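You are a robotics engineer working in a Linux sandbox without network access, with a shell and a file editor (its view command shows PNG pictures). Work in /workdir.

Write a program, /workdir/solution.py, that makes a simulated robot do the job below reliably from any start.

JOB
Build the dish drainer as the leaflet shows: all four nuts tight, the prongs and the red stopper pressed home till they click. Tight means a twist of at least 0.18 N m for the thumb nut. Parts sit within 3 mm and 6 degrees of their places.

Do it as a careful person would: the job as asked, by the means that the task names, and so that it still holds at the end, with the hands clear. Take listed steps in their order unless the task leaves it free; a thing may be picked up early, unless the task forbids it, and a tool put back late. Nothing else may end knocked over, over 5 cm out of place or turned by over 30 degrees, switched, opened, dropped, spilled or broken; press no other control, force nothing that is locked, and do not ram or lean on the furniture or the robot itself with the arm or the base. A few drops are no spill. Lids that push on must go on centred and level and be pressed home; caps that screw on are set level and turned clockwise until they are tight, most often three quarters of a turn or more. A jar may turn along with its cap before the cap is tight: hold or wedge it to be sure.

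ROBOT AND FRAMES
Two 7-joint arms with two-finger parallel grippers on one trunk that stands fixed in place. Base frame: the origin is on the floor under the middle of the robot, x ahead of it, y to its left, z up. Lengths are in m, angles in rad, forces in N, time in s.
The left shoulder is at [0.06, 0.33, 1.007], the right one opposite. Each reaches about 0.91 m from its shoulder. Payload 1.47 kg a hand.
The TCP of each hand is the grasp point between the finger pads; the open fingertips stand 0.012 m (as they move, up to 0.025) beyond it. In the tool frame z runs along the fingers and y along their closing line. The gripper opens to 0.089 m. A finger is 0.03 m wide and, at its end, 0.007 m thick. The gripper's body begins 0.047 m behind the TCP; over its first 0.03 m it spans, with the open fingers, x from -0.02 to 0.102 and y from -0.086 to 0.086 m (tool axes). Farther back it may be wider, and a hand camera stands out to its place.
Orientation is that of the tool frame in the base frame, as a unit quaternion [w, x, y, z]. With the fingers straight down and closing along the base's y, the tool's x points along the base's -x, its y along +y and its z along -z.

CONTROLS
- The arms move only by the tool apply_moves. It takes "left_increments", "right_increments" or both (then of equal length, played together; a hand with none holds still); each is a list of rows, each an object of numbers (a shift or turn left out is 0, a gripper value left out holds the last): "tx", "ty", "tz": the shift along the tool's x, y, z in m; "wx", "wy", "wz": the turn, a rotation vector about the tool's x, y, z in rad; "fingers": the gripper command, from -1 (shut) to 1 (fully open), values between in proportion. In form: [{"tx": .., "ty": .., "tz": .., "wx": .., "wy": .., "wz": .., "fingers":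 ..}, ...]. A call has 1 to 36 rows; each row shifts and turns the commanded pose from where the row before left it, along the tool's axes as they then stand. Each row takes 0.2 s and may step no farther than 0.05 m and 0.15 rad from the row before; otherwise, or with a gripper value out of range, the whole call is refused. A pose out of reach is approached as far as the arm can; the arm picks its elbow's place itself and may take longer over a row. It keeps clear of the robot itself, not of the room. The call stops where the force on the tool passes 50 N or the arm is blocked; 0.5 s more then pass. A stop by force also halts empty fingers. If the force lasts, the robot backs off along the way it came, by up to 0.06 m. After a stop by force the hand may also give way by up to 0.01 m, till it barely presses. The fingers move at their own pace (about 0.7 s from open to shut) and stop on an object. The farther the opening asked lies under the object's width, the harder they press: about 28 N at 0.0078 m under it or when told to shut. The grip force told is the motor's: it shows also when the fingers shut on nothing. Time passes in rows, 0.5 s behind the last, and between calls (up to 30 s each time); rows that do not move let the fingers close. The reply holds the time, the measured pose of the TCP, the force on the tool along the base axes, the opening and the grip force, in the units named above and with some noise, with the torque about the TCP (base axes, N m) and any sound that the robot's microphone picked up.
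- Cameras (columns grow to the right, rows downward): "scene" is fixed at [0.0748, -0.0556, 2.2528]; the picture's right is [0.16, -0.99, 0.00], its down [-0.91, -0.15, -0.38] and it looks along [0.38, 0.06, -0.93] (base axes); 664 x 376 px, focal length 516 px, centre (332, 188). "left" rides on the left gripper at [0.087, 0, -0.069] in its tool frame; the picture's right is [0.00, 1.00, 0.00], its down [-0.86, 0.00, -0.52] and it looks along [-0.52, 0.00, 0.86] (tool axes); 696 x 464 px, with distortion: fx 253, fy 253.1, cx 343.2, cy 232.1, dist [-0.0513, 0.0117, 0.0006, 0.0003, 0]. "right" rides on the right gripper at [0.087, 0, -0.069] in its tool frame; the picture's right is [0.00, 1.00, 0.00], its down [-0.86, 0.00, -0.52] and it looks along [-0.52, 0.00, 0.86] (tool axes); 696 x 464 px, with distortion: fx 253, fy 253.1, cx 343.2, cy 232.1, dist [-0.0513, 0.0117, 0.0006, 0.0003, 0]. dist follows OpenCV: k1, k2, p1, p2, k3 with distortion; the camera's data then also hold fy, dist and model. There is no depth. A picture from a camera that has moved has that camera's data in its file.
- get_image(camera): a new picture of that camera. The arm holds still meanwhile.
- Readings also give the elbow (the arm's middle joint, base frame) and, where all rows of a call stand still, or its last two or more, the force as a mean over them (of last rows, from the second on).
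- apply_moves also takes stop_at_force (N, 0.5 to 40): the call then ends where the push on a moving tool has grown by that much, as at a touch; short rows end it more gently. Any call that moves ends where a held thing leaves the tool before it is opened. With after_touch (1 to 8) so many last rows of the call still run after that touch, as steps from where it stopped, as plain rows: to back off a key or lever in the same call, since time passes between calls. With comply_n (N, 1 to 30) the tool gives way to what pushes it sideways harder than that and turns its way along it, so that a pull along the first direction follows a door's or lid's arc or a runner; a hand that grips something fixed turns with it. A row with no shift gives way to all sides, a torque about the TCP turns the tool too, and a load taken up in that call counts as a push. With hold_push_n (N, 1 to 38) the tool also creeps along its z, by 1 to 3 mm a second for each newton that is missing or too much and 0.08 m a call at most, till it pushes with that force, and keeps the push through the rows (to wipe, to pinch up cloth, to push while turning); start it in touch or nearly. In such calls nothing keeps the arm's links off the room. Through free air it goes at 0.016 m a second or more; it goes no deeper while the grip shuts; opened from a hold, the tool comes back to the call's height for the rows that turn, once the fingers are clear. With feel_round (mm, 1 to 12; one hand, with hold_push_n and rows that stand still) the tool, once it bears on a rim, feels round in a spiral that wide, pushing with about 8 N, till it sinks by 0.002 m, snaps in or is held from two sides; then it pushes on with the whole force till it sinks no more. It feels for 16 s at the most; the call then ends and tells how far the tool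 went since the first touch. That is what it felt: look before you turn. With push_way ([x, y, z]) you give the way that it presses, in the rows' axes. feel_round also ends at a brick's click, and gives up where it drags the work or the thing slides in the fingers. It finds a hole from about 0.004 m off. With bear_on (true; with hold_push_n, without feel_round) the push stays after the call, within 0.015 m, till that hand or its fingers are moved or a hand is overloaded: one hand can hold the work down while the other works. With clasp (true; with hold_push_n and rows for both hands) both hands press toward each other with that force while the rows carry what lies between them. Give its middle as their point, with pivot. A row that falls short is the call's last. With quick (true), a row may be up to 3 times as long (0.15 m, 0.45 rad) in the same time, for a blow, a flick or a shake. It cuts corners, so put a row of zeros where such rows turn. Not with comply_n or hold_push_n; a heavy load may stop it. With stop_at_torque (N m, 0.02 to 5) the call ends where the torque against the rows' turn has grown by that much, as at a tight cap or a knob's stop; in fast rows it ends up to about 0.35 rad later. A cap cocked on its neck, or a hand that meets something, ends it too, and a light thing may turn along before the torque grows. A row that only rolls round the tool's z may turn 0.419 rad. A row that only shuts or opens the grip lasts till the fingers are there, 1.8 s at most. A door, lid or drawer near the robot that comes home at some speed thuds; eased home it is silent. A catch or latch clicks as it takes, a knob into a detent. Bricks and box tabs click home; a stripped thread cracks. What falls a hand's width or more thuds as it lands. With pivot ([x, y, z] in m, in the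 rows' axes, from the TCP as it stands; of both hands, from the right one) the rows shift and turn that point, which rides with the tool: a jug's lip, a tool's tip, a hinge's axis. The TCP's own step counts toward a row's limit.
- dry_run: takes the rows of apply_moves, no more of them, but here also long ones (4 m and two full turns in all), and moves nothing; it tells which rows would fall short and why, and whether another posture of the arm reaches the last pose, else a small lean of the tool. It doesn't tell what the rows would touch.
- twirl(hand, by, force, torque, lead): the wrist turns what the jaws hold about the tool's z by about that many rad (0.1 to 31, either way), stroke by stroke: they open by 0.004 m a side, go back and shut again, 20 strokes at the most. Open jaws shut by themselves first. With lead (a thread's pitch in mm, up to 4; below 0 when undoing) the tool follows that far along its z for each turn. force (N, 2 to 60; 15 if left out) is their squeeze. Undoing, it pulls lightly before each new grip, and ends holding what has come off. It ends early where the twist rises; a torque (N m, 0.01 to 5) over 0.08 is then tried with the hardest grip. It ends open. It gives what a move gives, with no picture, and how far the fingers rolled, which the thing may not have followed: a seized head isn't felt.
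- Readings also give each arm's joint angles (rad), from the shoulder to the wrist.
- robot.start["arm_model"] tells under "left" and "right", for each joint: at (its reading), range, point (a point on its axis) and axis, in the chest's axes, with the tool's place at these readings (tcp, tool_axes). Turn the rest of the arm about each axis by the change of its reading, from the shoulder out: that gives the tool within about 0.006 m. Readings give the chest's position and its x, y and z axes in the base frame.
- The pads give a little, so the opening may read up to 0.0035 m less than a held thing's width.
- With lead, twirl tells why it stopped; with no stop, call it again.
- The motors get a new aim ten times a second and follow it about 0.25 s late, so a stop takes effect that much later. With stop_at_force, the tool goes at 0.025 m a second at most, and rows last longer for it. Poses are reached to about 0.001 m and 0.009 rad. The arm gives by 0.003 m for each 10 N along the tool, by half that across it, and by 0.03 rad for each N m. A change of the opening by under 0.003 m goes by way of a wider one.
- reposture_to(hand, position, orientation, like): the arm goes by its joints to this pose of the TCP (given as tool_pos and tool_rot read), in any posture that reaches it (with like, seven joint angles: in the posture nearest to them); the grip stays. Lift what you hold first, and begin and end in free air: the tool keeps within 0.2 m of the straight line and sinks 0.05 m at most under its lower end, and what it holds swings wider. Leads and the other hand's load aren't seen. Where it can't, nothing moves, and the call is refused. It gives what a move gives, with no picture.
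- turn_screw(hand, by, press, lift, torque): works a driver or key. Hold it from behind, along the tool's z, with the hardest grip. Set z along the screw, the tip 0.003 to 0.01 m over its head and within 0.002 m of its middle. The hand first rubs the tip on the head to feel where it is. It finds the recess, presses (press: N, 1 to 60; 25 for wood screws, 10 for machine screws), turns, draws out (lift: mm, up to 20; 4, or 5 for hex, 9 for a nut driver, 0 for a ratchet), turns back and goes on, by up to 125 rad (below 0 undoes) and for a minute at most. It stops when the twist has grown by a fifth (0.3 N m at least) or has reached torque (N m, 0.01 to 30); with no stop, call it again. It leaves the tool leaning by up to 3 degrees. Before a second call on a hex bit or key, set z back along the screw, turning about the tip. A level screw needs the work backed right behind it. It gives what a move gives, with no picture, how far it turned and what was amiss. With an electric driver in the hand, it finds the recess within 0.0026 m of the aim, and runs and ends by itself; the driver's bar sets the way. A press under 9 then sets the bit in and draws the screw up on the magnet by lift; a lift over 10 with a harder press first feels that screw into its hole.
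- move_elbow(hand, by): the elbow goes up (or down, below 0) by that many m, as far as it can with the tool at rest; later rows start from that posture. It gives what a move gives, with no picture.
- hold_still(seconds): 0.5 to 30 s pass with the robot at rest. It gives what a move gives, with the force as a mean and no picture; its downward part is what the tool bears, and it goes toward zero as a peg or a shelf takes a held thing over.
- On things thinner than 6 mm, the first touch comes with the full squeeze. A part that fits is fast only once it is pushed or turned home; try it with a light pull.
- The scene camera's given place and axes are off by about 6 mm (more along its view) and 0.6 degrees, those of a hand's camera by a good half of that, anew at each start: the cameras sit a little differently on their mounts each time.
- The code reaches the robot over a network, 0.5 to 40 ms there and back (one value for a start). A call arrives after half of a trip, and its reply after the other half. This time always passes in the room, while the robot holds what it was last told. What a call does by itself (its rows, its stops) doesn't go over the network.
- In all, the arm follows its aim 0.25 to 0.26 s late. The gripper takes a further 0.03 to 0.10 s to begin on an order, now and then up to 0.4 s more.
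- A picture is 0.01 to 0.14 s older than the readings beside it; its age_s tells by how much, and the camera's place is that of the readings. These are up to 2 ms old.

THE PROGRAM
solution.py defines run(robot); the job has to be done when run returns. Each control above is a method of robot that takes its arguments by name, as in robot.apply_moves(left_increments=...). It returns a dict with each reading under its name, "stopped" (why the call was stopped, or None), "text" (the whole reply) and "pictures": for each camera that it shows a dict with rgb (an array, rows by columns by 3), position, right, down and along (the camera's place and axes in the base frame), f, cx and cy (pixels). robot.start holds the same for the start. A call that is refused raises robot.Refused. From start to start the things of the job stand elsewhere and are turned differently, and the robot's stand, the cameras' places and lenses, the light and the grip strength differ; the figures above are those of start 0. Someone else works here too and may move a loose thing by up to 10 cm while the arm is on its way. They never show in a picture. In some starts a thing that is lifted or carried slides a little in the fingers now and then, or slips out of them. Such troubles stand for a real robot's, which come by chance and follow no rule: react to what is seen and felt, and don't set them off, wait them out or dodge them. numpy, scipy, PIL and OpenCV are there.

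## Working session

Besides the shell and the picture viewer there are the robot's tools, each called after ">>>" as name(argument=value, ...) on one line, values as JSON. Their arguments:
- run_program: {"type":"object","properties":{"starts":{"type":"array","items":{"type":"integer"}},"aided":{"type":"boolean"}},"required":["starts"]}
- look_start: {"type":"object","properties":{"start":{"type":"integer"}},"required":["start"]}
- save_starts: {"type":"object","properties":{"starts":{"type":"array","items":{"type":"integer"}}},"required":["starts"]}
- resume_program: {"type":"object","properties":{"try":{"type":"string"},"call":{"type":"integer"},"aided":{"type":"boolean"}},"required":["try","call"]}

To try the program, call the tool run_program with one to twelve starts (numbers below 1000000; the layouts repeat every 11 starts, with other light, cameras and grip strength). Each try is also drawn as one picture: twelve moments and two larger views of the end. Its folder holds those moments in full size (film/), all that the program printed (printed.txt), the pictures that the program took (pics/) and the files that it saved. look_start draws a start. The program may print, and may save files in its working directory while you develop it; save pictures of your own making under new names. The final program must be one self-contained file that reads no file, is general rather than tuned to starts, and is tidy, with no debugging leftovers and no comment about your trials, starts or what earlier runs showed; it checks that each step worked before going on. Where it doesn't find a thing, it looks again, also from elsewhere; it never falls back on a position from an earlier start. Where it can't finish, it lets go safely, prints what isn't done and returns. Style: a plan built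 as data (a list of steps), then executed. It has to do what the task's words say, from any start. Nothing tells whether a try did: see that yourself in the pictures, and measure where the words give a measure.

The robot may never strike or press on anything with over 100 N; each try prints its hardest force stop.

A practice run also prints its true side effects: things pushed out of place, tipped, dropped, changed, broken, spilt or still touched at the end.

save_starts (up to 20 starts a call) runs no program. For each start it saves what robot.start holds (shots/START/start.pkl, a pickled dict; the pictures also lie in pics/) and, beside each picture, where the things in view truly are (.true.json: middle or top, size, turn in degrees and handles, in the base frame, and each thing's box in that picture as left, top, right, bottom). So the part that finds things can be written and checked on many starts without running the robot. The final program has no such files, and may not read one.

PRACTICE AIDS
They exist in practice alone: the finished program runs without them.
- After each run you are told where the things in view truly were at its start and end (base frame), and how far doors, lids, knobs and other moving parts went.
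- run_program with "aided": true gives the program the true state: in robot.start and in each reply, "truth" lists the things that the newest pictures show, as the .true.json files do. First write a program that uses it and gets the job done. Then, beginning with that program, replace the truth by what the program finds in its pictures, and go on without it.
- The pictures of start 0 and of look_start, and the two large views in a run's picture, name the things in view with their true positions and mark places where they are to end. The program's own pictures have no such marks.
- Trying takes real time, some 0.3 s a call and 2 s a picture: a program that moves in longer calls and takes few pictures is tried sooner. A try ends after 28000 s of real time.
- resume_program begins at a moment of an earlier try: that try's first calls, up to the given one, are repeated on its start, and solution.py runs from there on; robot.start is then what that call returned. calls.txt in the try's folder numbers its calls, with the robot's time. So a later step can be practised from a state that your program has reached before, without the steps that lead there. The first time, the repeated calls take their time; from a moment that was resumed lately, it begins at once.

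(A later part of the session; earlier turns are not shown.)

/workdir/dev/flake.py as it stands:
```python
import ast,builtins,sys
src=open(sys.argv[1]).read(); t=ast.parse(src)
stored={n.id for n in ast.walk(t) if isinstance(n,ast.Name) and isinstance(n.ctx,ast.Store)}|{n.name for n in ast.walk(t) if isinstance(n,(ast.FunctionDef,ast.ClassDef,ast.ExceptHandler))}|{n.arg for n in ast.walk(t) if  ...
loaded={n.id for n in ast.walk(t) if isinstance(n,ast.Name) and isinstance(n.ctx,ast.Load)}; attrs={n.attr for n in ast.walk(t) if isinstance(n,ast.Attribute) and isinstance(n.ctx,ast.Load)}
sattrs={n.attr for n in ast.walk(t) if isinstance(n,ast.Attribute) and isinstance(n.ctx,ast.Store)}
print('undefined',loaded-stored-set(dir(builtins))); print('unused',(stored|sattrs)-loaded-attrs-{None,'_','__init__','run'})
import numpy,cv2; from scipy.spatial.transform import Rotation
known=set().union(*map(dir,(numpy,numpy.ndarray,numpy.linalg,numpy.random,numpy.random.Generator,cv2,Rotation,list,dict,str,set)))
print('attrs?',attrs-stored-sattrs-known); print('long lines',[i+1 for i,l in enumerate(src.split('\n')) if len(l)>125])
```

View /workdir/runs/024_start209/film.png

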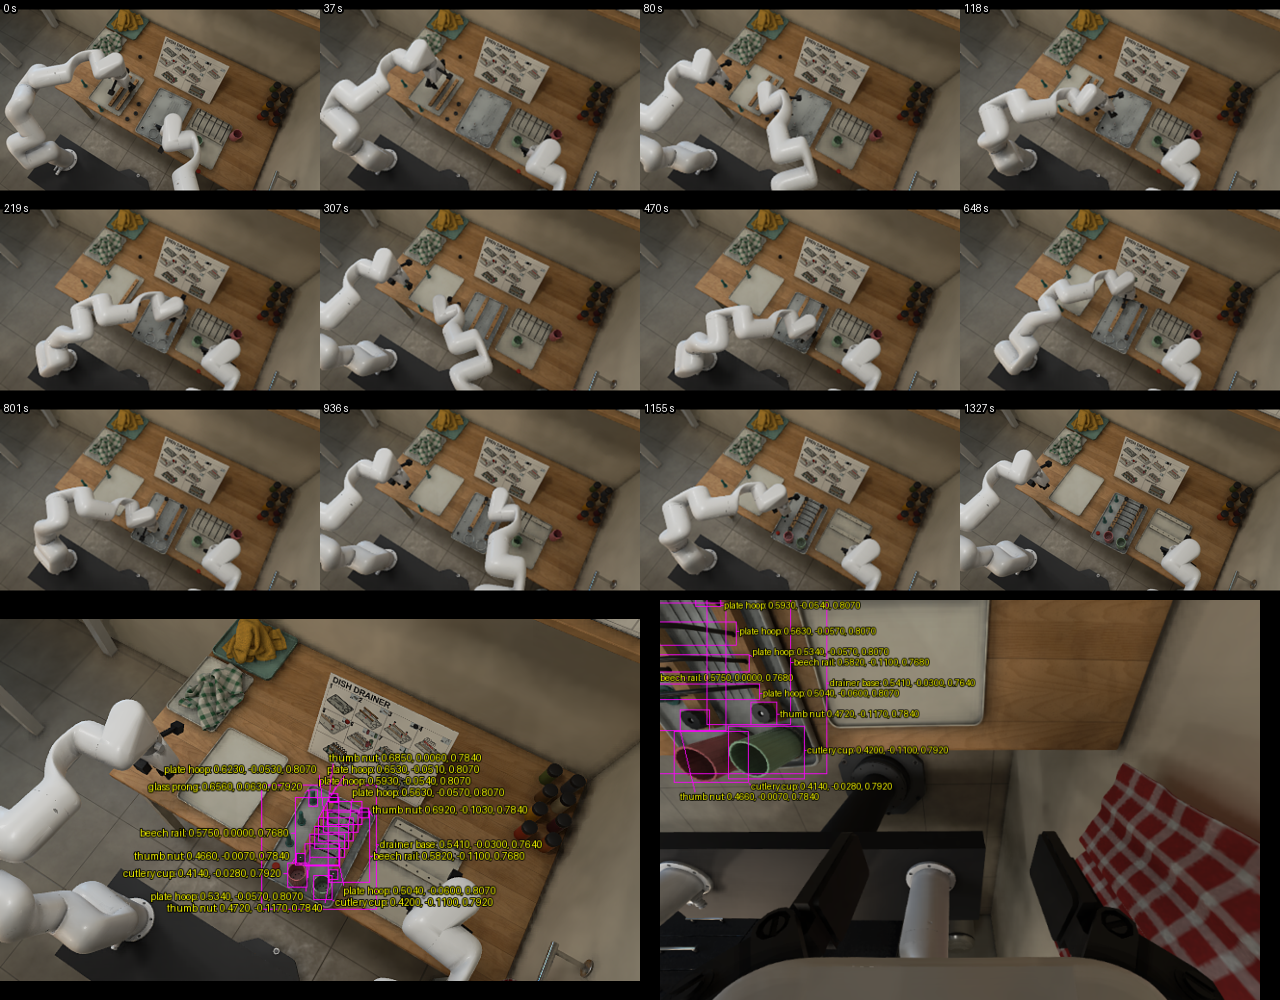

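```bash
cd /workdir; ls; cmp solution.py bak/solution_c10.py && echo same; wc -l solution.py; python dev/flake.py solution.py; grep -n "0.78" -n src/*.py
```

```text
__pycache__
bak
build.sh
dev
pics
runs
shots
solution.py
src
start0
tmp
same
1909 solution.py
undefined set()
unused set()
attrs? {'label', 'arguments', 'reposture_to', 'Refused', 'apply_moves', 'get_image'}
long lines []
src/g_plan.py:154:                or not world.grid.read(world.table, apply(nearer, 0.78 * rim)).all():
```

```bash
cd /workdir; sed -n 1,520p solution.py
```

```text
"""Builds the dish drainer in the leaflet's order: rails, nuts, hoops, stopper, cups, prongs."""
from collections import Counter, namedtuple
from contextlib import suppress
from functools import lru_cache
from itertools import product

import cv2
import numpy as np
from scipy.ndimage import map_coordinates
from scipy.spatial.transform import Rotation

# ---------------------------------------------------------------------------- geometry
# A pose is a 4 x 4 matrix. Lengths are in m and angles in rad.

MM = 0.001
UP = np.array([0.0, 0.0, 1.0])
TABLE = 0.74


def pose(position=(0, 0, 0), rotvec=(0, 0, 0)):
    out = np.eye(4)
    out[:3, :3] = cv2.Rodrigues(np.array(rotvec, float))[0]
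    out[:3, 3] = position
    return out


def shift(x=0.0, y=0.0, z=0.0):
    return pose((x, y, z))


def upright(position, yaw=0.0):
    return pose(position, (0, 0, yaw))


def spin(yaw):
    return pose(rotvec=(0, 0, yaw))


def inverse(frame):
    return np.linalg.inv(frame)


def apply(frame, points):
    return np.asarray(points, float) @ frame[:3, :3].T + frame[:3, 3]


def rotvec_of(frame):
    return Rotation.from_matrix(frame[:3, :3]).as_rotvec()


def yaw_of(frame):
    return np.arctan2(frame[1, 0], frame[0, 0])


def tilt_of(frame):
    return np.arccos(np.clip(frame[2, 2], -1, 1))


def wrap(angle):
    return (angle + np.pi) % (2 * np.pi) - np.pi


def norm(vectors):
    return np.linalg.norm(vectors, axis=-1)


def unit(vectors):
    return vectors / np.maximum(norm(vectors), 1e-12)[..., None]


def circle(count):
    angles = np.linspace(0, 2 * np.pi, count, endpoint=False)
    return np.c_[np.cos(angles), np.sin(angles), np.zeros(count)]


def box(xs, ys, zs):
    return np.array([(x, y, z) for x in xs for y in ys for z in zs], float)


def nudged(frame, step):
    """The pose shifted by step[:3] and turned about its own origin by step[3:], along the base axes."""
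    out = pose(rotvec=step[3:6]) @ frame
    out[:3, 3] = frame[:3, 3] + step[:3]
    return out


def difference(goal, start):
    """The step that nudged() needs to take start to goal."""
    return np.r_[goal[:3, 3] - start[:3, 3], rotvec_of(goal @ inverse(start))]


def tool_pose(position, yaw, lean=0.0):
    """Fingers down with the camera on the side yaw; lean swings the fingertips toward that side."""
    return upright(position, yaw) @ pose(rotvec=(0, -lean, 0)) @ pose(rotvec=(np.pi, 0, 0))


# ---------------------------------------------------------------------------- the gripper's shape

FULLY_OPEN = 88.7 * MM
FINGER_HALF_WIDTH = 15.5 * MM


def fingertip(opening):
    """How far the fingertips stand beyond the TCP: they swing on links 55 mm long."""
    return np.sqrt(0.055 ** 2 - (opening / 2 - 0.0089) ** 2) - 0.0297


def finger_blocks(opening):
    """The corners of the fingers and of their links, in tool axes."""
    inner, tip, wide = opening / 2, fingertip(opening), (-FINGER_HALF_WIDTH, FINGER_HALF_WIDTH)
    end = box(wide, (inner, inner + 0.007), [tip])
    neck = box(wide, (inner, inner + 0.015), [tip - 0.008])
    root = box(wide, (inner, inner + 0.015), [tip - 0.037])
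    knuckle = box(wide, (inner, inner + 0.036), [tip - 0.056])
    hinge = box(wide, (0.008, 0.075), [-0.06])
    faces = [end, neck, root, knuckle, hinge]
    return [np.vstack(pair) * [1, side, 1] for pair in zip(faces, faces[1:]) for side in (1, -1)]


# ---------------------------------------------------------------------------- pictures

CAMERA_IN_TOOL = np.array([[0, -0.8562, -0.5167, 0.0868],
                           [1, 0, 0, 0],
                           [0, -0.5167, 0.8562, -0.0693],
                           [0, 0, 0, 1]])
WOOD = np.array([150.0, 105.0, 65.0], np.float32)


class Camera:
    """What is learnt about a hand camera: its offset from its stated place, and its colour balance."""

    def __init__(self):
        self.mount = np.eye(4)
        self.balance = np.ones(3, np.float32)


class View:
    """A picture from a hand camera."""

    def __init__(self, picture, camera, opening):
        self.raw = np.asarray(picture["rgb"])
        self.height, self.width = self.raw.shape[:2]
        axes = np.c_[picture["right"], picture["down"], picture["along"]]
        self.stated = pose(picture["position"], Rotation.from_matrix(axes).as_rotvec())
        self.lens = np.array([[picture["f"], 0, picture["cx"] - 0.5],
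                              [0, picture.get("fy", picture["f"]), picture["cy"] - 0.5],
                              [0, 0, 1.0]])
        self.distortion = np.array(picture.get("dist", np.zeros(5)), float)
        self.camera, self.opening = camera, opening

    @property
    def rgb(self):
        return self.raw * self.camera.balance

    @property
    def frame(self):
        return self.stated @ self.camera.mount

    @property
    def eye(self):
        return self.frame[:3, 3]

    @property
    def tool(self):
        return self.stated @ inverse(CAMERA_IN_TOOL)

    def project(self, points):
        local = apply(inverse(self.frame), points)
        depth = np.maximum(local[..., 2], 1e-3)
        x, y = local[..., 0] / depth, local[..., 1] / depth
        r2 = np.minimum(x * x + y * y, 5.0)
        k1, k2, p1, p2, k3 = self.distortion
        gain = 1 + r2 * (k1 + r2 * (k2 + r2 * k3)) + np.clip(2 * (p1 * y + p2 * x), -0.01, 0.01)
        return np.stack([(x * gain + p2 * r2) * self.lens[0, 0] + self.lens[0, 2],
                         (y * gain + p1 * r2) * self.lens[1, 1] + self.lens[1, 2]], -1)

    def clear(self, things=(), margin=4):
        """A mask of the pixels that neither the gripper nor any of these things cover."""
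        mask = np.pad(np.ones((self.height - 4, self.width - 4), np.uint8), 2)
        mask[int(self.project(apply(self.tool, [0.033, 0, -0.047]))[1]):] = 0
        pieces = [apply(self.tool, block) for block in finger_blocks(self.opening)]
        for piece in pieces + [piece for thing in things for piece in thing.pieces]:
            if ((piece - self.eye) @ self.frame[:3, 2]).min() > 5 * MM:
                hull = cv2.convexHull(self.project(piece).round().astype(np.int32))
                cv2.fillConvexPoly(mask, hull, 0)
                cv2.polylines(mask, [hull], True, 0, 2 * margin)
        return mask


class Grid:
    """Square cells over the table; a map on it has x along its columns and y along its rows."""

    def __init__(self, low, high, cell):
        self.low, self.cell = np.array(low[:2], float), cell
        self.size = 4 * np.ceil((np.array(high[:2]) - self.low) / (4 * cell)).astype(int)
        self.shape = tuple(self.size[::-1])

    def cells(self, points):
        return np.rint((np.asarray(points)[..., :2] - self.low) / self.cell).astype(np.int32)

    def points(self, cells, z):
        flat = self.low + self.cell * np.asarray(cells, float)
        return np.concatenate([flat, np.full(flat.shape[:-1] + (1,), z)], -1)

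    def read(self, layer, points):
        cells = np.clip(self.cells(points), 0, self.size - 1)
        return layer[cells[..., 1], cells[..., 0]]

    def overhead(self, view, image, z):
        """The image laid flat on the plane at height z; it is zero where the view doesn't show that plane."""
        points = self.points(np.dstack(np.meshgrid(*(np.arange(1.5, count, 4) for count in self.size))), z)
        pixels = cv2.resize(view.project(points).astype(np.float32), None, fx=4, fy=4)
        return cv2.remap(image, np.clip(pixels, -9, 9999), None, cv2.INTER_LINEAR)


def sample(image, pixels, order=1):
    return map_coordinates(image, [pixels[..., 1], pixels[..., 0]], order=order)


def hull_outline(view, pieces, spacing=2.5):
    """Points on the outline of a union of convex point sets, and their outward directions in the picture."""
    hulls = []
    for piece in pieces:
        pixels = view.project(piece)
        order = cv2.convexHull(pixels.astype(np.float32), returnPoints=False)[:, 0]
        along = np.roll(pixels[order], -1, 0) - pixels[order]
        hulls.append((piece[order], pixels[order], norm(along), unit(along)[:, ::-1] * [1, -1]))
    points, outward = [], []
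    for index, (corners, _, lengths, normals) in enumerate(hulls):
        ends = np.cumsum(lengths)
        stations = np.linspace(0, ends[-1], int(np.clip(ends[-1] / spacing, 1, 200)), endpoint=False)
        side = np.searchsorted(ends, stations)
        rest = ((ends[side] - stations) / np.maximum(lengths[side], 1e-9))[:, None]
        spots = corners[side] * rest + np.roll(corners, -1, 0)[side] * (1 - rest)
        probes = view.project(spots) + 1.5 * normals[side]
        keep = np.ones(len(spots), bool)
        for other, (_, pixels, _, others) in enumerate(hulls):
            if other != index:
                keep &= (probes @ others.T - (pixels * others).sum(1)).max(1) > 0
        points.append(spots[keep])
        outward.append(normals[side][keep])
    return np.vstack(points), np.vstack(outward)


def edge_outline(view, points, tangents, normals):
    """The same for given edges, each with its direction and its outward side in space."""
    pixels = view.project(points)
    across = unit(view.project(points + 1e-4 * tangents) - pixels)[:, ::-1] * [1, -1]
    side = np.sign(((view.project(points + 1e-4 * normals) - pixels) * across).sum(1))
    return points, across * side[:, None]


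def find_edges(image, clear, pixels, outward, reach):
    """For each outline point: how far out (px) the image falls most steeply, how steeply, and whether it shows."""
    offsets = np.arange(-reach - 1.5, reach + 1.6, 0.5)
    probes = pixels[:, None] + offsets[:, None] * outward[:, None]
    profile, shown = sample(image, probes), sample(clear, probes, 0) > 0
    shown, offsets = shown[:, :-4] & shown[:, 4:], offsets[2:-2]
    fall = (profile[:, :-4] - profile[:, 4:]) * shown
    peak = (fall[:, 1:-1] >= fall[:, :-2]) & (fall[:, 1:-1] >= fall[:, 2:]) & shown[:, :-2] & shown[:, 2:]
    best = 1 + np.argmax(fall[:, 1:-1] * peak * (1 - 0.5 * (offsets[1:-1] / reach) ** 2), 1)
    rows = np.arange(len(best))
    before, here, after = fall[rows, best - 1], fall[rows, best], fall[rows, best + 1]
    found = offsets[best] + 0.25 * np.clip((after - before) / np.maximum(2 * here - before - after, 1e-6), -1, 1)
    return found, np.where(peak[rows, best - 1], here, 0), shown[:, len(offsets) // 2]


# ---------------------------------------------------------------------------- the parts
# A part's frame has its origin in the middle of its foot and z up as it stands in the drainer.

SHALLOW_GRIPS = np.array([0, 3.5, 6, 10]) * MM


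def chroma(rgb):
    return np.log((rgb[..., ::2] + 6) / (rgb[..., 1:2] + 6))


def likeness(rgb, colour, tolerance):
    """Near 1 where a pixel has the hue and saturation of colour, whatever its brightness."""
    return np.exp(-((chroma(rgb) - chroma(np.float32(colour))) ** 2).sum(-1) / (2 * tolerance ** 2))


def darkness(rgb, size):
    """Near 1 on dark patches that are less than size pixels wide."""
    level = np.log(rgb[..., 0] + 10)
    return np.minimum(cv2.morphologyEx(level, cv2.MORPH_BLACKHAT, np.ones((size, size), np.uint8)), 1)


def paleness(rgb):
    """1 on grey or white, 0 on wood."""
    return np.clip((0.6 - np.log((rgb[..., 0] + 6) / (rgb[..., 2] + 6))) / 0.25, 0, 1)


def ring_edge(centre, radius, side=1):
    """Points, directions and normals along a level circle; the normals point in if side is -1."""
    spokes = circle(max(10, int(2 * np.pi * radius / (2.5 * MM))))
    return np.array([np.add(centre, radius * spokes), np.cross(UP, spokes), side * spokes])


def straight_edge(start, end, normal):
    points = np.linspace(start, end, int(norm(np.subtract(end, start)) / (4 * MM)))
    return np.array(np.broadcast_arrays(points, unit(points[1] - points[0]), np.array(normal, float)))


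def placed_edges(view, frame, edges):
    return edge_outline(view, apply(frame, edges[0]), *(edges[1:] @ frame[:3, :3].T))


class Kind:
    """A kind of thing.

    pieces are convex point sets that make up its body, and period is the turn after which it looks the same. About its
    x axis it stands at one of the angles stands, and lies near one of falls after a fall. Along its outline the picture
    drops in channel; evidence() is high at its inside probes and low at its outside ones. It meets its seat at the
    height entry, is in place once it is less than slack over it, and then sits near one of the poses slants. play is
    how exactly a grip fixes its pose; a small part shows too little of itself to be measured anew after it has slid."""

    period, cell, count, least_score, least_match, sure_match = 2 * np.pi, 2 * MM, 1, 0.25, 0.55, 0.65
    stands, perch, spread = (0.0,), 0.0, np.array([4 * MM, 4 * MM, 0, 0, 0, 0.05])
    leans, banks, offsets, rises = (0.0, 0.15, -0.15, 0.3, -0.3, 0.45, -0.45, 0.6), (0.0,), (0.0,), (0.0,)
    gap, slack, slants, press, clicks, small = 10 * MM, 3 * MM, [pose()], 12, False, False
    play = np.array([1.5 * MM, 0.7 * MM, 1 * MM, 0.005, 0.01, 0.003])

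    def grips(self, fallen):
        """The ways to hold it: how awkward each is, and the tool's pose in the part's frame."""
        for lean, bank, offset, rise in product(self.leans, self.banks, self.offsets, self.rises):
            level = rise + max(self.grip_height, min(2.5 * MM + FINGER_HALF_WIDTH * abs(np.sin(lean)), 11 * MM))
            uncovered = max(level - offset * np.tan(lean) - self.grip_height, 0) if self.small else 0
            if not self.small or self.grip_height + uncovered < 12 * MM + rise / 5:
                tips = pose((offset, 0, level), (bank, 0, 0)) @ tool_pose((0, 0, 0), 0, lean)
                yield (2.5 * abs(lean) + 0.4 * bool(offset) + 30 * abs(offset) + 100 * uncovered + (350 * rise) ** 2,
                       tips @ shift(z=self.grip_depth - fingertip(self.width)))

    def outlines(self, view, frame):
        return [(self.channel, *hull_outline(view, [apply(frame, piece) for piece in self.pieces]))]


class Base(Kind):
    name, cell, channel, least_match = "base", 4 * MM, (0, 0.3, 0.7), 0.5
    half = np.array([170, 120]) * MM
    floor, rim_top, post_top, stud_top, ring_top, drain_top, peg_top = np.array([8, 20, 20, 49, 17, 16, 21]) * MM
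    studs = np.array([(-146, 82), (74, 82), (-146, -28), (74, -28)]) * MM
    rails = studs.reshape(2, 2, 2).mean(1)
    rings = np.array([(127, 72), (127, -10)]) * MM
    pegs = np.array([(40, -86), (-40, -86), (-120, -86)]) * MM
    drain = np.array([127, -86]) * MM

    def __init__(self):
        self.pieces = [box(*np.outer(self.half, (-1, 1)), (0, self.floor))]
        edges, inside, outside = [], [], []
        for out in circle(4):
            along = np.cross(UP, out)
            middle = out * np.r_[self.half, 0] + self.rim_top * UP
            ends = middle + np.outer((-1, 1), along * np.r_[self.half, 0])
            short = ends + np.outer((20 * MM, -20 * MM), along)
            edges += [straight_edge(*short, out), straight_edge(*(short - 3 * MM * out), -out)]
            inside.append(np.linspace(*short, 7) - 10 * MM * out)
            outside.append(np.linspace(*short, 7) + 10 * MM * out)
            wall = np.vstack([ends, ends - 3 * MM * out])
            self.pieces.append(np.vstack([wall, wall * [1, 1, 0]]))
        rounds = [(ring, self.ring_top, 31.6, 28.1) for ring in self.rings] + [(self.drain, self.drain_top, 11.7, 8.1)]
        for centre, top, outer, inner in rounds:
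            edges += [ring_edge((*centre, top), outer * MM), ring_edge((*centre, top), inner * MM, -1)]
        rounds += [(stud, self.post_top, 11, 0) for stud in self.studs]
        rounds += [(stud, self.stud_top, 3, 0) for stud in self.studs]
        rounds += [(peg, self.peg_top, 3.5, 0) for peg in self.pegs]
        for centre, top, outer, _ in rounds:
            self.pieces.append(np.vstack([circle(16) * outer * MM + (*centre, z) for z in (0, top)]))
        self.edges, self.inside, self.outside = np.hstack(edges), np.vstack(inside), np.vstack(outside)

    def evidence(self, rgb):
        return paleness(rgb)

    def outlines(self, view, frame):
        return [(self.channel, *placed_edges(view, frame, self.edges))]


class Leaflet(Kind):
    """Its origin is the middle of its lower edge, and it leans back toward +x."""

    name, cell, channel, least_score = "leaflet", 4 * MM, (0, 0, 1), 0.5
    half_width, length, slope = 0.21, 0.297, np.array([0.5, 0, 0.866])

    def __init__(self):
        rungs = [box([0], (-self.half_width, self.half_width), [0]) + rise * self.slope
                 for rise in np.linspace(0, self.length, 25)]
        self.pieces = [np.vstack(pair) for pair in zip(rungs, rungs[1:])]
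        self.edges = np.hstack([straight_edge(*rungs[0], -self.slope),
                                straight_edge(rungs[0][0], rungs[12][0], (0, -1, 0)),
                                straight_edge(rungs[0][1], rungs[12][1], (0, 1, 0))])
        points, _, normals = self.edges[:, ::8]
        self.inside, self.outside = points - 14 * MM * normals, points + 14 * MM * normals

    def evidence(self, rgb):
        return paleness(rgb)

    def outlines(self, view, frame):
        return [(self.channel, *placed_edges(view, frame, self.edges))]


class Rail(Kind):
    name, count, period, channel, least_score = "rail", 2, np.pi, (-1, 0, 0), 0.15
    length, width, height, entry, slack, grip_height, grip_depth = np.array([250, 22, 16, 29, 24, 3, 0]) * MM
    offsets, rises, press, falls = np.array([0, 30, -30, 60, -60]) * MM, SHALLOW_GRIPS, 0, (0.0,)
    holes, hole_radius = np.array([-75, -45, -15, 15, 45, 75]) * MM, 2.9 * MM

    def __init__(self):
        self.pieces = [box((-self.length / 2, self.length / 2), (-self.width / 2, self.width / 2), (0, self.height))]
        self.inside = box(np.r_[-110 * MM, self.holes, 110 * MM], [0], [self.height])
        self.outside = (self.inside[1:] + self.inside[:-1]) / 2
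        self.edges = np.hstack([ring_edge(centre, self.hole_radius) for centre in self.inside])

    def evidence(self, rgb):
        return darkness(rgb, 17)

    def grips(self, fallen):
        if not fallen:
            return super().grips(fallen)
        edge = pose((0, -3 * MM, self.height / 2), (np.pi / 2, 0, 0))
        return [(2.5 * abs(lean), edge @ tool_pose((0, 0, 0), yaw, lean) @ shift(z=-fingertip(self.height)))
                for yaw in (0, np.pi) for lean in self.leans[:5]]

    def outlines(self, view, frame):
        holes = [(self.channel, *placed_edges(view, frame, self.edges))] if frame[2, 2] > 0.7 else []
        return holes + BAR.outlines(view, frame)


class Bar(Kind):
    """A rail's body, which shows against anything pale however the rail lies."""

    name, channel, falls = "bar", (0.7, 0, -1), (0.0,)

    def __init__(self):
        self.pieces = Rail().pieces
        self.inside = box(np.linspace(-118, 118, 9), [0], [8]) * MM
        self.outside = np.vstack([box((-90, 0, 90), (-24, 24), [8]), box((-137, 137), [0], [8])]) * MM

    def evidence(self, rgb):
        return cv2.morphologyEx(likeness(rgb, WOOD, 0.3), cv2.MORPH_TOPHAT, np.ones((51, 51), np.uint8))


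class Sockets(Kind):
    """The holes for the hoops in both rails, in the base's frame."""

    name, channel, spread = "sockets", Rail.channel, np.array([1 * MM, 1 * MM, 0, 0, 0, 0.005])

    def __init__(self):
        centres = box(Base.rails[0, 0] + Rail.holes, Base.rails[:, 1], [Base.post_top + Rail.height])
        self.edges = np.hstack([ring_edge(centre, Rail.hole_radius) for centre in centres])

    def outlines(self, view, frame):
        return [(self.channel, *placed_edges(view, frame, self.edges))]


class Hoop(Kind):
    name, count, period, channel = "hoop", 6, np.pi, (-1, 0, 0)
    half_span, top, bend, width, height = np.array([55, 85.3, 25.5, 4.6, 87.6]) * MM
    entry, slack, gap, grip_height, grip_depth = np.array([13, 4, 7, 85.3, 12]) * MM
    leans, banks, press = (0.0, 0.15, -0.15, 0.3, 0.45, 0.6), (0.3, -0.3), 0
    play = np.array([1.5 * MM, 0.7 * MM, 1 * MM, 0.02, 0.01, 0.003])
    stands, perch, falls = (-0.06, 0.06), 0.7 * MM, (0.0, 0.5, 1.0, 1.4, np.pi / 2)
    spread = np.array([4 * MM, 4 * MM, 0, 0.04, 0, 0.05])
    slants = [pose((0, 7 * MM * tilt, 0), (tilt, 0, 0)) for tilt in np.linspace(-0.14, 0.14, 7)]

    def __init__(self):
        knee = np.array([self.half_span, 0, self.top - self.bend])
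        arc = knee + self.bend * (circle(32)[:8, [0, 2, 1]] - [1, 0, 0])
        side = np.vstack([np.linspace([self.half_span, 0, 0], knee, 12, endpoint=False), arc,
                          np.linspace([self.half_span - self.bend, 0, self.top], [2.5 * MM, 0, self.top], 6)])
        self.wire = np.vstack([side, side[::-1] * [-1, 1, 1]])
        ball = np.vstack([np.eye(3), -np.eye(3)]) * self.width / 2
        joints = self.wire[[0, 12, 15, 17, 20, 31, 34, 36, 39, 51]]
        self.pieces = [np.vstack([start + ball, end + ball]) for start, end in zip(joints, joints[1:])]
        self.inside = self.wire[[5, 11, 16, 20, 23, 28, 31, 35, 40, 46]]
        self.outside = np.vstack([self.inside[3:7] + (0, side * 10 * MM, 0) for side in (-1, 1)])

    def evidence(self, rgb):
        return darkness(rgb, 17)

    def outlines(self, view, frame):
        wire = apply(frame, self.wire[1:-1])
        along = unit(np.gradient(wire, axis=0))
        aside = unit(np.cross(along, wire - view.eye))
        return [(self.channel, *edge_outline(view, wire + side * self.width / 2, along, side))
                for side in (aside, -aside)]


class Turned(Kind):
    """A round part, whose profiles give (height, radius) pairs in mm for each of its pieces."""

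    period, offsets, falls = 0.0, np.array([0, 8, -8]) * MM, (0.0, 1.0, np.pi / 2)

    def __init__(self):
        self.pieces = [np.vstack([circle(32) * radius + z * UP for z, radius in profile]) * MM
                       for profile in self.profiles]
        spokes = np.vstack([circle(4) * 0.3 * self.width, [0, 0, 0]])
        self.inside = np.vstack([spokes + share * self.height * UP for share in (0.25, 0.9)])
        self.outside = circle(12) * (np.vstack(self.pieces)[:, 0].max() + 9 * MM)

    def grips(self, fallen):
        if not fallen:
            return super().grips(fallen)
        waist = max(self.grip_height - self.grip_depth, 10 * MM) * UP
        return [(0.0, tool_pose(waist, 0, lean) @ shift(z=4 * MM * (abs(np.cos(lean)) < 0.4) - fingertip(self.width)))
                for lean in np.arange(-3, 3.1, 0.125)]

    def evidence(self, rgb):
        return likeness(rgb, self.colour, 0.1 + 0.25 * norm(chroma(np.float32(self.colour))))


class Nut(Turned):
    name, count, colour, channel, least_match, sure_match = "nut", 4, (38, 36, 35), (-1, 0, 0), 0.5, 0.75
    profiles = [[(0, 9), (4.3, 9)], [(4.3, 12.7), (16, 12.7)]]
    width, height, entry, slack, grip_height, grip_depth = np.array([26, 16, 13, 9.5, 3, 0]) * MM
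    small, press, rises, stands, falls = True, 0, SHALLOW_GRIPS, (0.0, np.pi), (0.0, np.pi / 2, np.pi)
    slants = [shift(z=rise * MM) for rise in (0, 3, 6)]

    def evidence(self, rgb):
        return darkness(rgb, 91) * likeness(rgb, self.colour, 0.3)
```

```bash
cd /workdir; sed -n 520,980p solution.py
```

```text
class Stopper(Turned):
    name, colour, channel, least_match, sure_match = "stopper", (149, 43, 30), (0.5, -1, 0), 0.45, 0.85
    profiles = [[(0, 7.5), (7, 7.5)], [(7, 12), (14, 12), (16, 11.6)]]
    width, height, entry, grip_height, grip_depth = np.array([24, 16, 7, 7.5, 0]) * MM
    small, clicks, rises, stands, falls = True, True, SHALLOW_GRIPS, (0.0, np.pi), (0.0, 0.95, np.pi / 2, np.pi)


class GreenCup(Turned):
    name, colour, channel = "green cup", (53, 73, 54), (-1, 1, 0)
    profiles = [[(0, 27), (88, 27)]]
    width, height, entry, slack, grip_height, grip_depth = np.array([54, 88, 9, 4, 68, 14]) * MM


class PinkCup(GreenCup):
    name, colour, channel = "pink cup", (110, 52, 53), (0.5, -1, 0.5)


class Prong(Turned):
    name, count, colour, channel, clicks = "prong", 3, (39, 62, 50), (-1, 0.5, 0.3), True
    profiles = [[(0, 14), (4, 14)], [(4, 7.5), (81, 6.6), (85, 4.8), (87, 1)]]
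    width, height, entry, grip_height, grip_depth = np.array([15, 87, 13, 66, 14]) * MM


BASE, LEAFLET, BAR, SOCKETS = Base(), Leaflet(), Bar(), Sockets()
PARTS = RAIL, HOOP, GREEN_CUP, PINK_CUP, PRONG, STOPPER, NUT = \
    Rail(), Hoop(), GreenCup(), PinkCup(), Prong(), Stopper(), Nut()
RAIL_TOP = BASE.post_top + RAIL.height

# Each part's pose in the base's frame, in the leaflet's order.
SEATS = {kind: [upright((*place, height), np.pi / 2 * (kind is HOOP)) for place in places] for kind, places, height in [
    (RAIL, BASE.rails, BASE.post_top),
    (NUT, BASE.studs, RAIL_TOP),
    (HOOP, [BASE.rails.mean(0) + (hole, 0) for hole in RAIL.holes], RAIL_TOP - HOOP.entry),
    (STOPPER, [BASE.drain], BASE.drain_top - STOPPER.entry),
    (GREEN_CUP, BASE.rings[:1], BASE.floor),
    (PINK_CUP, BASE.rings[1:], BASE.floor),
    (PRONG, BASE.pegs, BASE.floor)]}


class Thing:
    """A thing as last seen. match is the share of its outline that showed.

    Once it is built in, seat is its place and slant its pose there."""

    def __init__(self, kind, frame, score=0.0):
        self.kind, self.frame, self.score = kind, frame, score
        self.match, self.examined = 0.0, False
        self.seat, self.slant, self.tight = None, pose(), False

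    @property
    def position(self):
        return self.frame[:3, 3]

    @property
    def middle(self):
        return apply(self.frame, self.kind.inside.mean(0))

    @property
    def fallen(self):
        return tilt_of(self.frame) > 0.35

    @property
    def pieces(self):
        return [apply(self.frame @ self.slant, piece) for piece in self.kind.pieces]

    @property
    def bottom(self):
        return np.vstack(self.pieces)[:, 2].min()

    @property
    def footprint(self):
        return cv2.convexHull(np.vstack(self.pieces)[:, :2].astype(np.float32))[:, 0]

    def adopt(self, sighting):
        """Takes the pose of a new sighting, without swapping ends."""
        swapped = self.kind.period == np.pi and self.frame[:3, 0] @ sighting.frame[:3, 0] < 0
        self.frame, self.match = sighting.frame @ spin(np.pi * swapped), sighting.match

    def overlaps(self, other):
        shared = cv2.intersectConvexConvex(self.footprint / MM, other.footprint / MM)[0]
        smaller = min(cv2.contourArea(thing.footprint / MM) for thing in (self, other))
        return shared > 0.3 * smaller or norm(self.position - other.position) < 15 * MM


# ---------------------------------------------------------------------------- finding things

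WORK_AREA = ((0.12, -0.8), (1.1, 0.8))
WIDE_REACHES = (8, 8, 6, 4, 3, 2, 2)
SEAT_SPREAD = np.array([1.5 * MM, 1.5 * MM, 1 * MM, 0.03, 0.03, 0.01])
FALLEN_SPREAD = np.array([4 * MM, 4 * MM, 4 * MM, 0.15, 0.15, 0.15])
MOUNT_SPREAD = np.array([3 * MM, 3 * MM, 5 * MM, 0.005, 0.005, 0.005])


def balance_colours(camera, views):
    """Scales the colours so that the table top looks the same in any light."""
    samples = np.vstack([Grid(view.eye - 0.3, view.eye + 0.3, 6 * MM)
                        .overhead(view, view.raw * view.clear()[..., None], TABLE).reshape(-1, 3) for view in views])
    samples = samples[samples.min(1) > 15].astype(np.float32)
    warmth = np.log(samples[:, 0] / samples[:, 2])
    typical = np.percentile(warmth, 85)
    for _ in range(5):
        wooden = np.abs(warmth - typical) < 0.15
        typical = np.median(warmth[wooden])
    camera.balance = WOOD / np.median(samples[wooden], 0)


def slopes(view, points, outward, about):
    """How far out (px) each outline point goes for a unit shift or turn along the axes of the frame about."""
    axes, arms = about[:3, :3].T, points - about[:3, 3]
    motions = np.concatenate([np.broadcast_to(axes[:, None], (3,) + arms.shape), np.cross(axes[:, None], arms)])
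    return ((view.project(points + 1e-5 * motions) - view.project(points)) * outward).sum(2).T / 1e-5


def fit(thing, views, spread=None, about=None, reaches=(6, 5, 4, 3, 2, 2), hidden_by=(), cameras=()):
    """Moves a thing until its outline lies on edges, and notes in thing.match how much of it does where it is lit.

    spread is how far it may be expected to shift and turn along the axes of the frame about. The mounts of the
    given cameras are corrected along with it."""
    spread = thing.kind.spread if spread is None else spread
    about = upright(thing.position, yaw_of(thing.frame)) if about is None else about
    relative, masks, images = inverse(about) @ thing.frame, [view.clear(hidden_by) for view in views], {}
    scale = np.concatenate([spread] + [MOUNT_SPREAD] * len(cameras))
    state = np.concatenate([np.zeros(6)] + [difference(camera.mount, np.eye(4)) / MOUNT_SPREAD for camera in cameras])
    for reach in reaches:
        stiffness, pull, matched, counted = np.eye(len(state)), -state, 0, 0
        for view, mask in zip(views, masks):
            outlines = thing.kind.outlines(view, thing.frame)
            for channel, points, outward in outlines:
                if (view, channel) not in images:
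                    images[view, channel] = view.rgb @ np.float32(channel)
                pixels = view.project(points)
                found, fall, shown = find_edges(images[view, channel], mask, pixels, outward, reach)
                rows = np.zeros((len(points), len(state)))
                rows[:, :6] = slopes(view, points, outward, about)
                if view.camera in cameras:
                    first = 6 + 6 * cameras.index(view.camera)
                    rows[:, first:first + 6] = -slopes(view, points, outward, view.frame)
                rows *= scale
                weights = shown * np.clip(fall / 20, 0, 1) ** 2 / (1 + (4 * found / reach) ** 2)
                stiffness, pull = stiffness + rows.T * weights @ rows, pull + rows.T @ (weights * found)
                if channel == outlines[0][0]:
                    tolerance = max(1.0, 0.2 / norm(view.eye - points.mean(0)))
                    hits = shown * (fall > 6) * np.clip(1.5 - np.abs(found) / tolerance, 0, 1)
                    lit = shown & (sample(view.raw[..., 0], pixels + 4 * outward) * view.camera.balance[0] > 40)
                    matched, counted = matched + hits.sum(), counted + np.maximum(hits, lit).sum()
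        state = state + np.linalg.solve(stiffness, pull)
        steps = [pose(step[:3], step[3:]) for step in (state * scale).reshape(-1, 6)]
        thing.frame = about @ steps[0] @ relative
        for camera, step in zip(cameras, steps[1:]):
            camera.mount = step
    thing.match = matched / max(counted, 15)
    return thing


def sighted(thing, views):
    """The thing as the views show it, close to where it was."""
    return fit(Thing(thing.kind, thing.frame), views, 0.4 * thing.kind.spread)


def shows_seated(thing, view):
    """Whether the view shows a part in its seat; if so, notes how it sits there."""
    sightings = []
    for slant in [pose()] if thing.tight else thing.kind.slants:
        wanted = Thing(thing.kind, thing.frame @ slant)
        sighting = fit(Thing(thing.kind, wanted.frame), [view], SEAT_SPREAD)
        if sighting.match > 0.5 and norm(sighting.middle - wanted.middle) < 3 * MM \
                and tilt_of(inverse(wanted.frame) @ sighting.frame) < 0.06:
            sightings.append(sighting)
    if sightings:
        thing.slant = inverse(thing.frame) @ max(sightings, key=lambda sighting: sighting.match).frame
    return bool(sightings)


def evidence_maps(kind, views, grid, heights, hidden_by=()):
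    """For each height, a map of how much its points look like the kind, going by all the views together."""
    images = []
    for view in views:
        shown = view.clear(hidden_by).astype(np.float32)
        images.append(np.dstack([kind.evidence(view.rgb) * shown, shown]).astype(np.float32))
    for z in heights:
        total, seen = cv2.split(sum(grid.overhead(view, image, z) for view, image in zip(views, images)))
        yield cv2.GaussianBlur(total / np.maximum(seen, 1.5), (0, 0), 0.7)


def sweep(kind, views, area, floor, count, tilt=0.0):
    """The likeliest things of a kind that stand within the area."""
    stance = pose(rotvec=(tilt, 0, 0))
    stance[2, 3] = kind.perch - Thing(kind, stance).bottom
    probes = apply(stance, np.vstack([kind.inside, kind.outside]))
    signs = np.r_[np.full(len(kind.inside), 1 / len(kind.inside)), np.full(len(kind.outside), -1 / len(kind.outside))]
    margin = int(norm(probes[:, :2]).max() / kind.cell) + 2
    grid = Grid(np.subtract(area[0], margin * kind.cell), np.add(area[1], margin * kind.cell), kind.cell)
    heights, levels = np.unique(np.rint(probes[:, 2] / kind.cell), return_inverse=True)
    layers = list(evidence_maps(kind, views, grid, floor + heights * kind.cell))
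    yaws = np.linspace(0, kind.period, 1 + int(kind.period * margin / 2), endpoint=False)
    rows, columns = np.subtract(grid.shape, 2 * margin)
    peaks = []
    for yaw in yaws:
        score = np.zeros((rows, columns), np.float32)
        offsets = margin + np.rint(apply(spin(yaw), probes)[:, :2] / kind.cell).astype(int)
        for (u, v), level, sign in zip(offsets, levels, signs):
            score = cv2.scaleAdd(layers[level][v:v + rows, u:u + columns], sign, score)
        tops = np.argwhere((score > kind.least_score) & (score >= cv2.dilate(score, np.ones((7, 7), np.uint8))))
        peaks += [(score[v, u], u + margin, v + margin, yaw) for v, u in tops]
    chosen = []
    for score, u, v, yaw in sorted(peaks, reverse=True)[:1500]:
        thing = Thing(kind, upright(grid.points((u, v), floor), yaw) @ stance, score)
        if all(norm(thing.position - other.position) > 6 * kind.cell or 0.4 < abs(yaw - turn) < kind.period - 0.4
               for other, turn in chosen) and sum(thing.overlaps(other) for other, _ in chosen) < 2:
            chosen.append((thing, yaw))
        if len(chosen) == count:
            break
    return [thing for thing, _ in chosen]


def hunt(kind, views, area, hidden_by):
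    """The same for things that may lie any way: random poses, the best of which are varied again and again."""
    random, grid, middle = np.random.default_rng(0), Grid(*area, 3 * MM), kind.inside.mean(0)
    volume = np.array(list(evidence_maps(kind, views, grid, TABLE + grid.cell * np.arange(40), hidden_by))).T

    def rate(centres, turns):
        inside, outside = (map_coordinates(volume, (centres[:, None] + (probes - middle) @ turns.inv().as_matrix()).T
                                           / grid.cell, order=1) for probes in (kind.inside, kind.outside))
        return inside.mean(0) - 0.5 * inside.std(0) - outside.mean(0)

    trials, odds = 150000, volume.ravel().astype(float) ** 6 + 1e-12
    cells = np.transpose(np.unravel_index(random.choice(volume.size, trials, p=odds / odds.sum()), volume.shape))
    angles = np.c_[random.choice(kind.falls, trials), np.zeros(trials), random.uniform(0, 2 * np.pi, trials)]
    turns = Rotation.from_euler("xyz", random.normal(angles, 0.15))
    centres = grid.cell * cells - turns.apply(random.choice(kind.inside, trials) - middle)
    scores = rate(centres, turns)
    for size in np.geomspace(20000, 1000, 24).astype(int):
        best = np.argsort(-scores)[:size]
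        centres, turns, scores = centres[best], turns[best], scores[best]
        steps = random.normal(0, 1.2 * MM, (2, size, 3))
        steps[1] /= norm(kind.inside - middle).max()
        steps *= (rate(centres + steps[0], Rotation.from_rotvec(steps[1]) * turns) > scores)[:, None]
        centres, turns = centres + steps[0], Rotation.from_rotvec(steps[1]) * turns
        scores = rate(centres, turns)
    chosen = []
    for index in np.argsort(-scores):
        frame = pose(centres[index] + (*grid.low, TABLE), turns[index].as_rotvec()) @ shift(*-middle)
        thing = Thing(kind, frame, scores[index])
        if thing.score > kind.least_score and all(norm(thing.middle - other.middle) > 15 * MM or not kind.small
                                                  and frame[:3, 2] @ other.frame[:3, 2] < 0.9 for other in chosen):
            chosen.append(thing)
    if not kind.small:
        return chosen[:30]
    return [Thing(kind, upright(thing.middle, yaw) @ pose(rotvec=(tilt, 0, 0)) @ shift(*-middle), thing.score)
            for thing in chosen[:4] for tilt in kind.falls for yaw in np.arange(8 if tilt % np.pi else 1) * np.pi / 4]


def hunt_rails(views, area, hidden_by):
    """The same for rails, going by their bodies; each gets its holes on the wide face that looks the more dotted."""
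    def rolled(kind, thing, angle):
        middle = shift(z=RAIL.height / 2)
        return Thing(kind, thing.frame @ middle @ pose(rotvec=(angle, 0, 0)) @ inverse(middle), thing.score)

    def dots(rail):
        contrast = 0.0
        for view in nearest_views(rail, views, 8):
            if unit(view.eye - rail.middle) @ rail.frame[:3, 2] > 0.3:
                image = RAIL.evidence(view.rgb) * view.clear()
                holes, wood = (np.median(sample(image, view.project(apply(rail.frame, probes))))
                               for probes in (RAIL.inside, RAIL.outside))
                contrast += holes - wood - 0.1
        return contrast

    rails = []
    for guess in hunt(BAR, views, area, hidden_by)[:6]:
        nearest = nearest_views(guess, views, 8)
        bar = max((fit(rolled(BAR, guess, angle), nearest, FALLEN_SPREAD, upright(guess.middle), WIDE_REACHES)
                   for angle in (0, np.pi / 2)), key=lambda option: option.match)
        rails.append(max((rolled(RAIL, bar, angle) for angle in (0, np.pi)), key=dots))
    return rails


def nearest_views(thing, views, count=5):
    probes = apply(thing.frame, thing.kind.inside)
    showing = [view for view in views if sample(view.clear(), view.project(probes), 0).mean() > 0.4]
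    return sorted(showing, key=lambda view: norm(view.eye - thing.position))[:count]


# ---------------------------------------------------------------------------- what stands on the table

TRAY_FLOOR, TRAY_RIM, HOLDER_TOP = TABLE + np.array([4, 12.5, 26]) * MM
MARGINS = np.array([0, 2, 4, 8, 14]) * MM


def disc(radius):
    return cv2.getStructuringElement(cv2.MORPH_ELLIPSE, (2 * int(round(radius)) + 1,) * 2)


def patches(mask, width):
    """The outlines of the patches in a mask that are at least so many cells wide."""
    mask = cv2.morphologyEx(mask.astype(np.uint8), cv2.MORPH_OPEN, np.ones((width, width), np.uint8))
    return [outline[:, 0] for outline in cv2.findContours(mask, cv2.RETR_EXTERNAL, cv2.CHAIN_APPROX_NONE)[0]]


def around(point, distance):
    return point[:2] - distance, point[:2] + distance


def distinct(candidates, others=()):
    """The clearest of the candidates that overlap neither each other nor the others."""
    found = []
    for thing in sorted(candidates, key=lambda candidate: -candidate.match * min(candidate.score, 0.7) ** 0.3):
        if thing.match > thing.kind.least_match and not any(thing.overlaps(other) for other in [*others, *found]):
            found.append(thing)
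    return found


class World:
    """The things that have been seen, and maps of the table: floor bears things, ground adds rims and walls."""

    def __init__(self):
        self.grid = Grid((0.0, -0.9), (1.2, 0.9), 2 * MM)
        self.base, self.leaflet, self.parts = None, None, []
        self.table = np.ones(self.grid.shape, np.uint8)
        self.floor = np.full(self.grid.shape, (TABLE + TRAY_FLOOR) / 2, np.float32)
        self.ground = self.floor.copy()

    @property
    def things(self):
        return [thing for thing in (self.base, self.leaflet) if thing] + self.parts

    @property
    def wall(self):
        """The y of the table's right edge, where the wall is."""
        return self.grid.low[1] + self.grid.cell * self.table.any(1).argmax()

    def loose(self, kind):
        return [thing for thing in self.parts if thing.kind is kind and thing.seat is None]

    def missing(self, kind):
        return kind.count - sum(thing.kind is kind for thing in self.parts)

    def seated(self, seat):
        return next((thing for thing in self.parts if thing.seat is seat), None)

    def move_base(self, frame):
        self.base.frame = frame
        for thing in self.parts:
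            if thing.seat is not None:
                thing.frame = frame @ thing.seat

    def floor_at(self, point):
        if np.all(np.abs(apply(inverse(self.base.frame), point)[:2]) < BASE.half):
            return TABLE + BASE.floor
        return float(self.grid.read(self.floor, point))

    def behind_leaflet(self, point):
        x, y, _ = apply(inverse(self.leaflet.frame), point)
        return x > 0 and abs(y) < LEAFLET.half_width

    def paint(self, layer, points, value):
        cells = ((points[:, :2] - self.grid.low) / self.grid.cell * 16).round().astype(np.int32)
        cv2.fillConvexPoly(layer, cv2.convexHull(cells), float(value), shift=4)

    def note_bump(self, points):
        """Raises the ground under points that have met something unseen."""
        layer = np.zeros_like(self.ground)
        self.paint(layer, points, points[:, 2].min())
        self.ground = np.maximum(self.ground, layer)

    def map_table(self, views):
        """Tells the table from the trays on it and the space around it, by where wood shows."""
        layers = []
        for view in views:
            rgb, clear = view.rgb, view.clear(self.things, 3)
            wood = (likeness(rgb, WOOD, 0.16) > 0.5) & (rgb[..., 0] > 50)
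            layers.append(self.grid.overhead(view, np.dstack([wood * clear, clear]).astype(np.float32), TRAY_RIM))
        wooden, seen = cv2.split(sum(layers))
        bare = patches(wooden > np.maximum(0.7 * seen, 1.5), 9)
        middle = self.grid.cells(self.base.position)
        corners = np.vstack([patch for patch in bare if norm(patch - middle).min() * self.grid.cell < 0.58])
        self.table[:] = 0
        cv2.fillConvexPoly(self.table, cv2.boxPoints(cv2.minAreaRect(corners)).round().astype(np.int32), 1)
        distances = [cv2.distanceTransform(1 - known.astype(np.uint8), cv2.DIST_L2, 3)
                     for known in (wooden > 0.9, (wooden <= 0.9) & (seen > 1.5))]
        covered, trays = (distances[1] < distances[0]) * self.table, np.zeros_like(self.table)
        for thing in (self.base, self.leaflet):
            self.paint(covered, 1.05 * thing.footprint - 0.05 * thing.footprint.mean(0), 0)
        for patch in patches(covered, 45):
            if not self.behind_leaflet(self.grid.points(patch.mean(0), TABLE)):
                cv2.fillConvexPoly(trays, cv2.convexHull(patch), 1)
        self.floor[:] = np.where(cv2.erode(trays, disc(4)), TRAY_FLOOR, TABLE)
        self.ground[:] = np.where(trays > cv2.erode(trays, disc(2)), TRAY_RIM, self.floor)
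        for hoop in self.loose(HOOP):
            for foot in HOOP.wire[[0, -1]]:
                self.paint(self.ground, apply(hoop.frame, foot + box((-11, 11), (-22, 22), [0]) * MM), HOLDER_TOP)
        rows = np.flatnonzero(self.table.any(1))
        self.ground[:rows[0] + 20] = self.ground[rows[-1] + 20:] = TABLE + 1

    def heights(self, without=()):
        """A map of how high everything but these things reaches."""
        layer = np.zeros_like(self.ground)
        pieces = [piece for thing in self.things if thing not in without for piece in thing.pieces]
        for piece in sorted(pieces, key=lambda points: points[:, 2].max()):
            self.paint(layer, piece, piece[:, 2].max())
        return np.maximum(layer, self.ground)

    def obstacles(self, without=()):
        """That map, widened by each of the MARGINS in turn."""
        layer = self.heights(without)
        return np.dstack([cv2.dilate(layer, disc(margin / self.grid.cell)) for margin in MARGINS])

    def room(self, obstacles, points):
        """How many of the MARGINS these points keep; 0 means that they touch something."""
        return int(np.all(points[:, 2:] > self.grid.read(obstacles, points), 0).sum())

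    def plausible(self, thing):
        """Whether a sighting is on the table before the leaflet, and isn't the drain, which looks like a nut."""
        at_drain = norm(apply(inverse(self.base.frame), thing.middle)[:2] - BASE.drain) < 15 * MM
        return (self.grid.read(self.table, thing.footprint).any() and not self.behind_leaflet(thing.position)
                and not (thing.kind is NUT and at_drain))

    def spot(self, kind, views, area, wanted):
        """The loose things of a kind that the views show within the area, the clearest first.

        A free pose always fits a little better than a standing one, so it has to win by a margin."""
        others = [thing for thing in self.parts if thing.seat is not None or (thing.kind is not kind and thing.match)]
        standing = [thing for tilt, floor in product(kind.stands, (TABLE, TRAY_FLOOR))
                    for thing in sweep(kind, views, area, floor, kind.count + 5, tilt)]
        for thing in filter(self.plausible, standing):
            thing.frame[2, 3] += self.floor_at(thing.position) + kind.perch - thing.bottom
            fit(thing, nearest_views(thing, views), reaches=WIDE_REACHES)
        found = distinct(standing, others)
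        sure = [thing for thing in found if thing.match > kind.sure_match]
        if len(sure) < wanted:
            fallen = hunt(kind, views, area, others + sure)
            fallen += hunt_rails(views, area, others + sure) if kind is RAIL else []
            for thing in filter(self.plausible, fallen):
                fit(thing, nearest_views(thing, views), FALLEN_SPREAD, upright(thing.middle), WIDE_REACHES)
                sunk, level = thing.bottom < TABLE - 3 * MM, abs(thing.frame[2, 2]) > 0.94
                thing.match -= 1 if sunk else 0.04 if kind is RAIL and not thing.fallen else 0.2 if level else 0.1
            found = sure + distinct([thing for thing in found + fallen
                                     if all(norm(thing.middle - other.middle) > 12 * MM for other in others + sure)])
        return found[:kind.count]

    def check_seats(self, views):
        """Finds missing parts that have settled into their seats by themselves."""
        for kind, seats in SEATS.items():
            for seat in seats:
                thing = Thing(kind, self.base.frame @ seat)
                if self.missing(kind) and not kind.clicks and not self.seated(seat) \
                        and sum(shows_seated(thing, view) for view in views) > len(views) / 2:
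                    thing.seat = seat
                    self.parts.append(thing)

    def update(self, views, area, kinds=PARTS):
        """Brings the loose parts within the area up to date. One that doesn't show keeps its place, with no match."""
        nearby = [thing for thing in self.parts if np.all((area[0] < thing.middle[:2]) & (thing.middle[:2] < area[1]))]
        for thing in nearby:
            if thing.seat is None and sighted(thing, nearest_views(thing, views)).match < thing.kind.least_match:
                thing.match = 0.0
        for kind in kinds:
            known, missing = self.loose(kind), self.missing(kind)
            if not missing and all(thing.match for thing in known):
```

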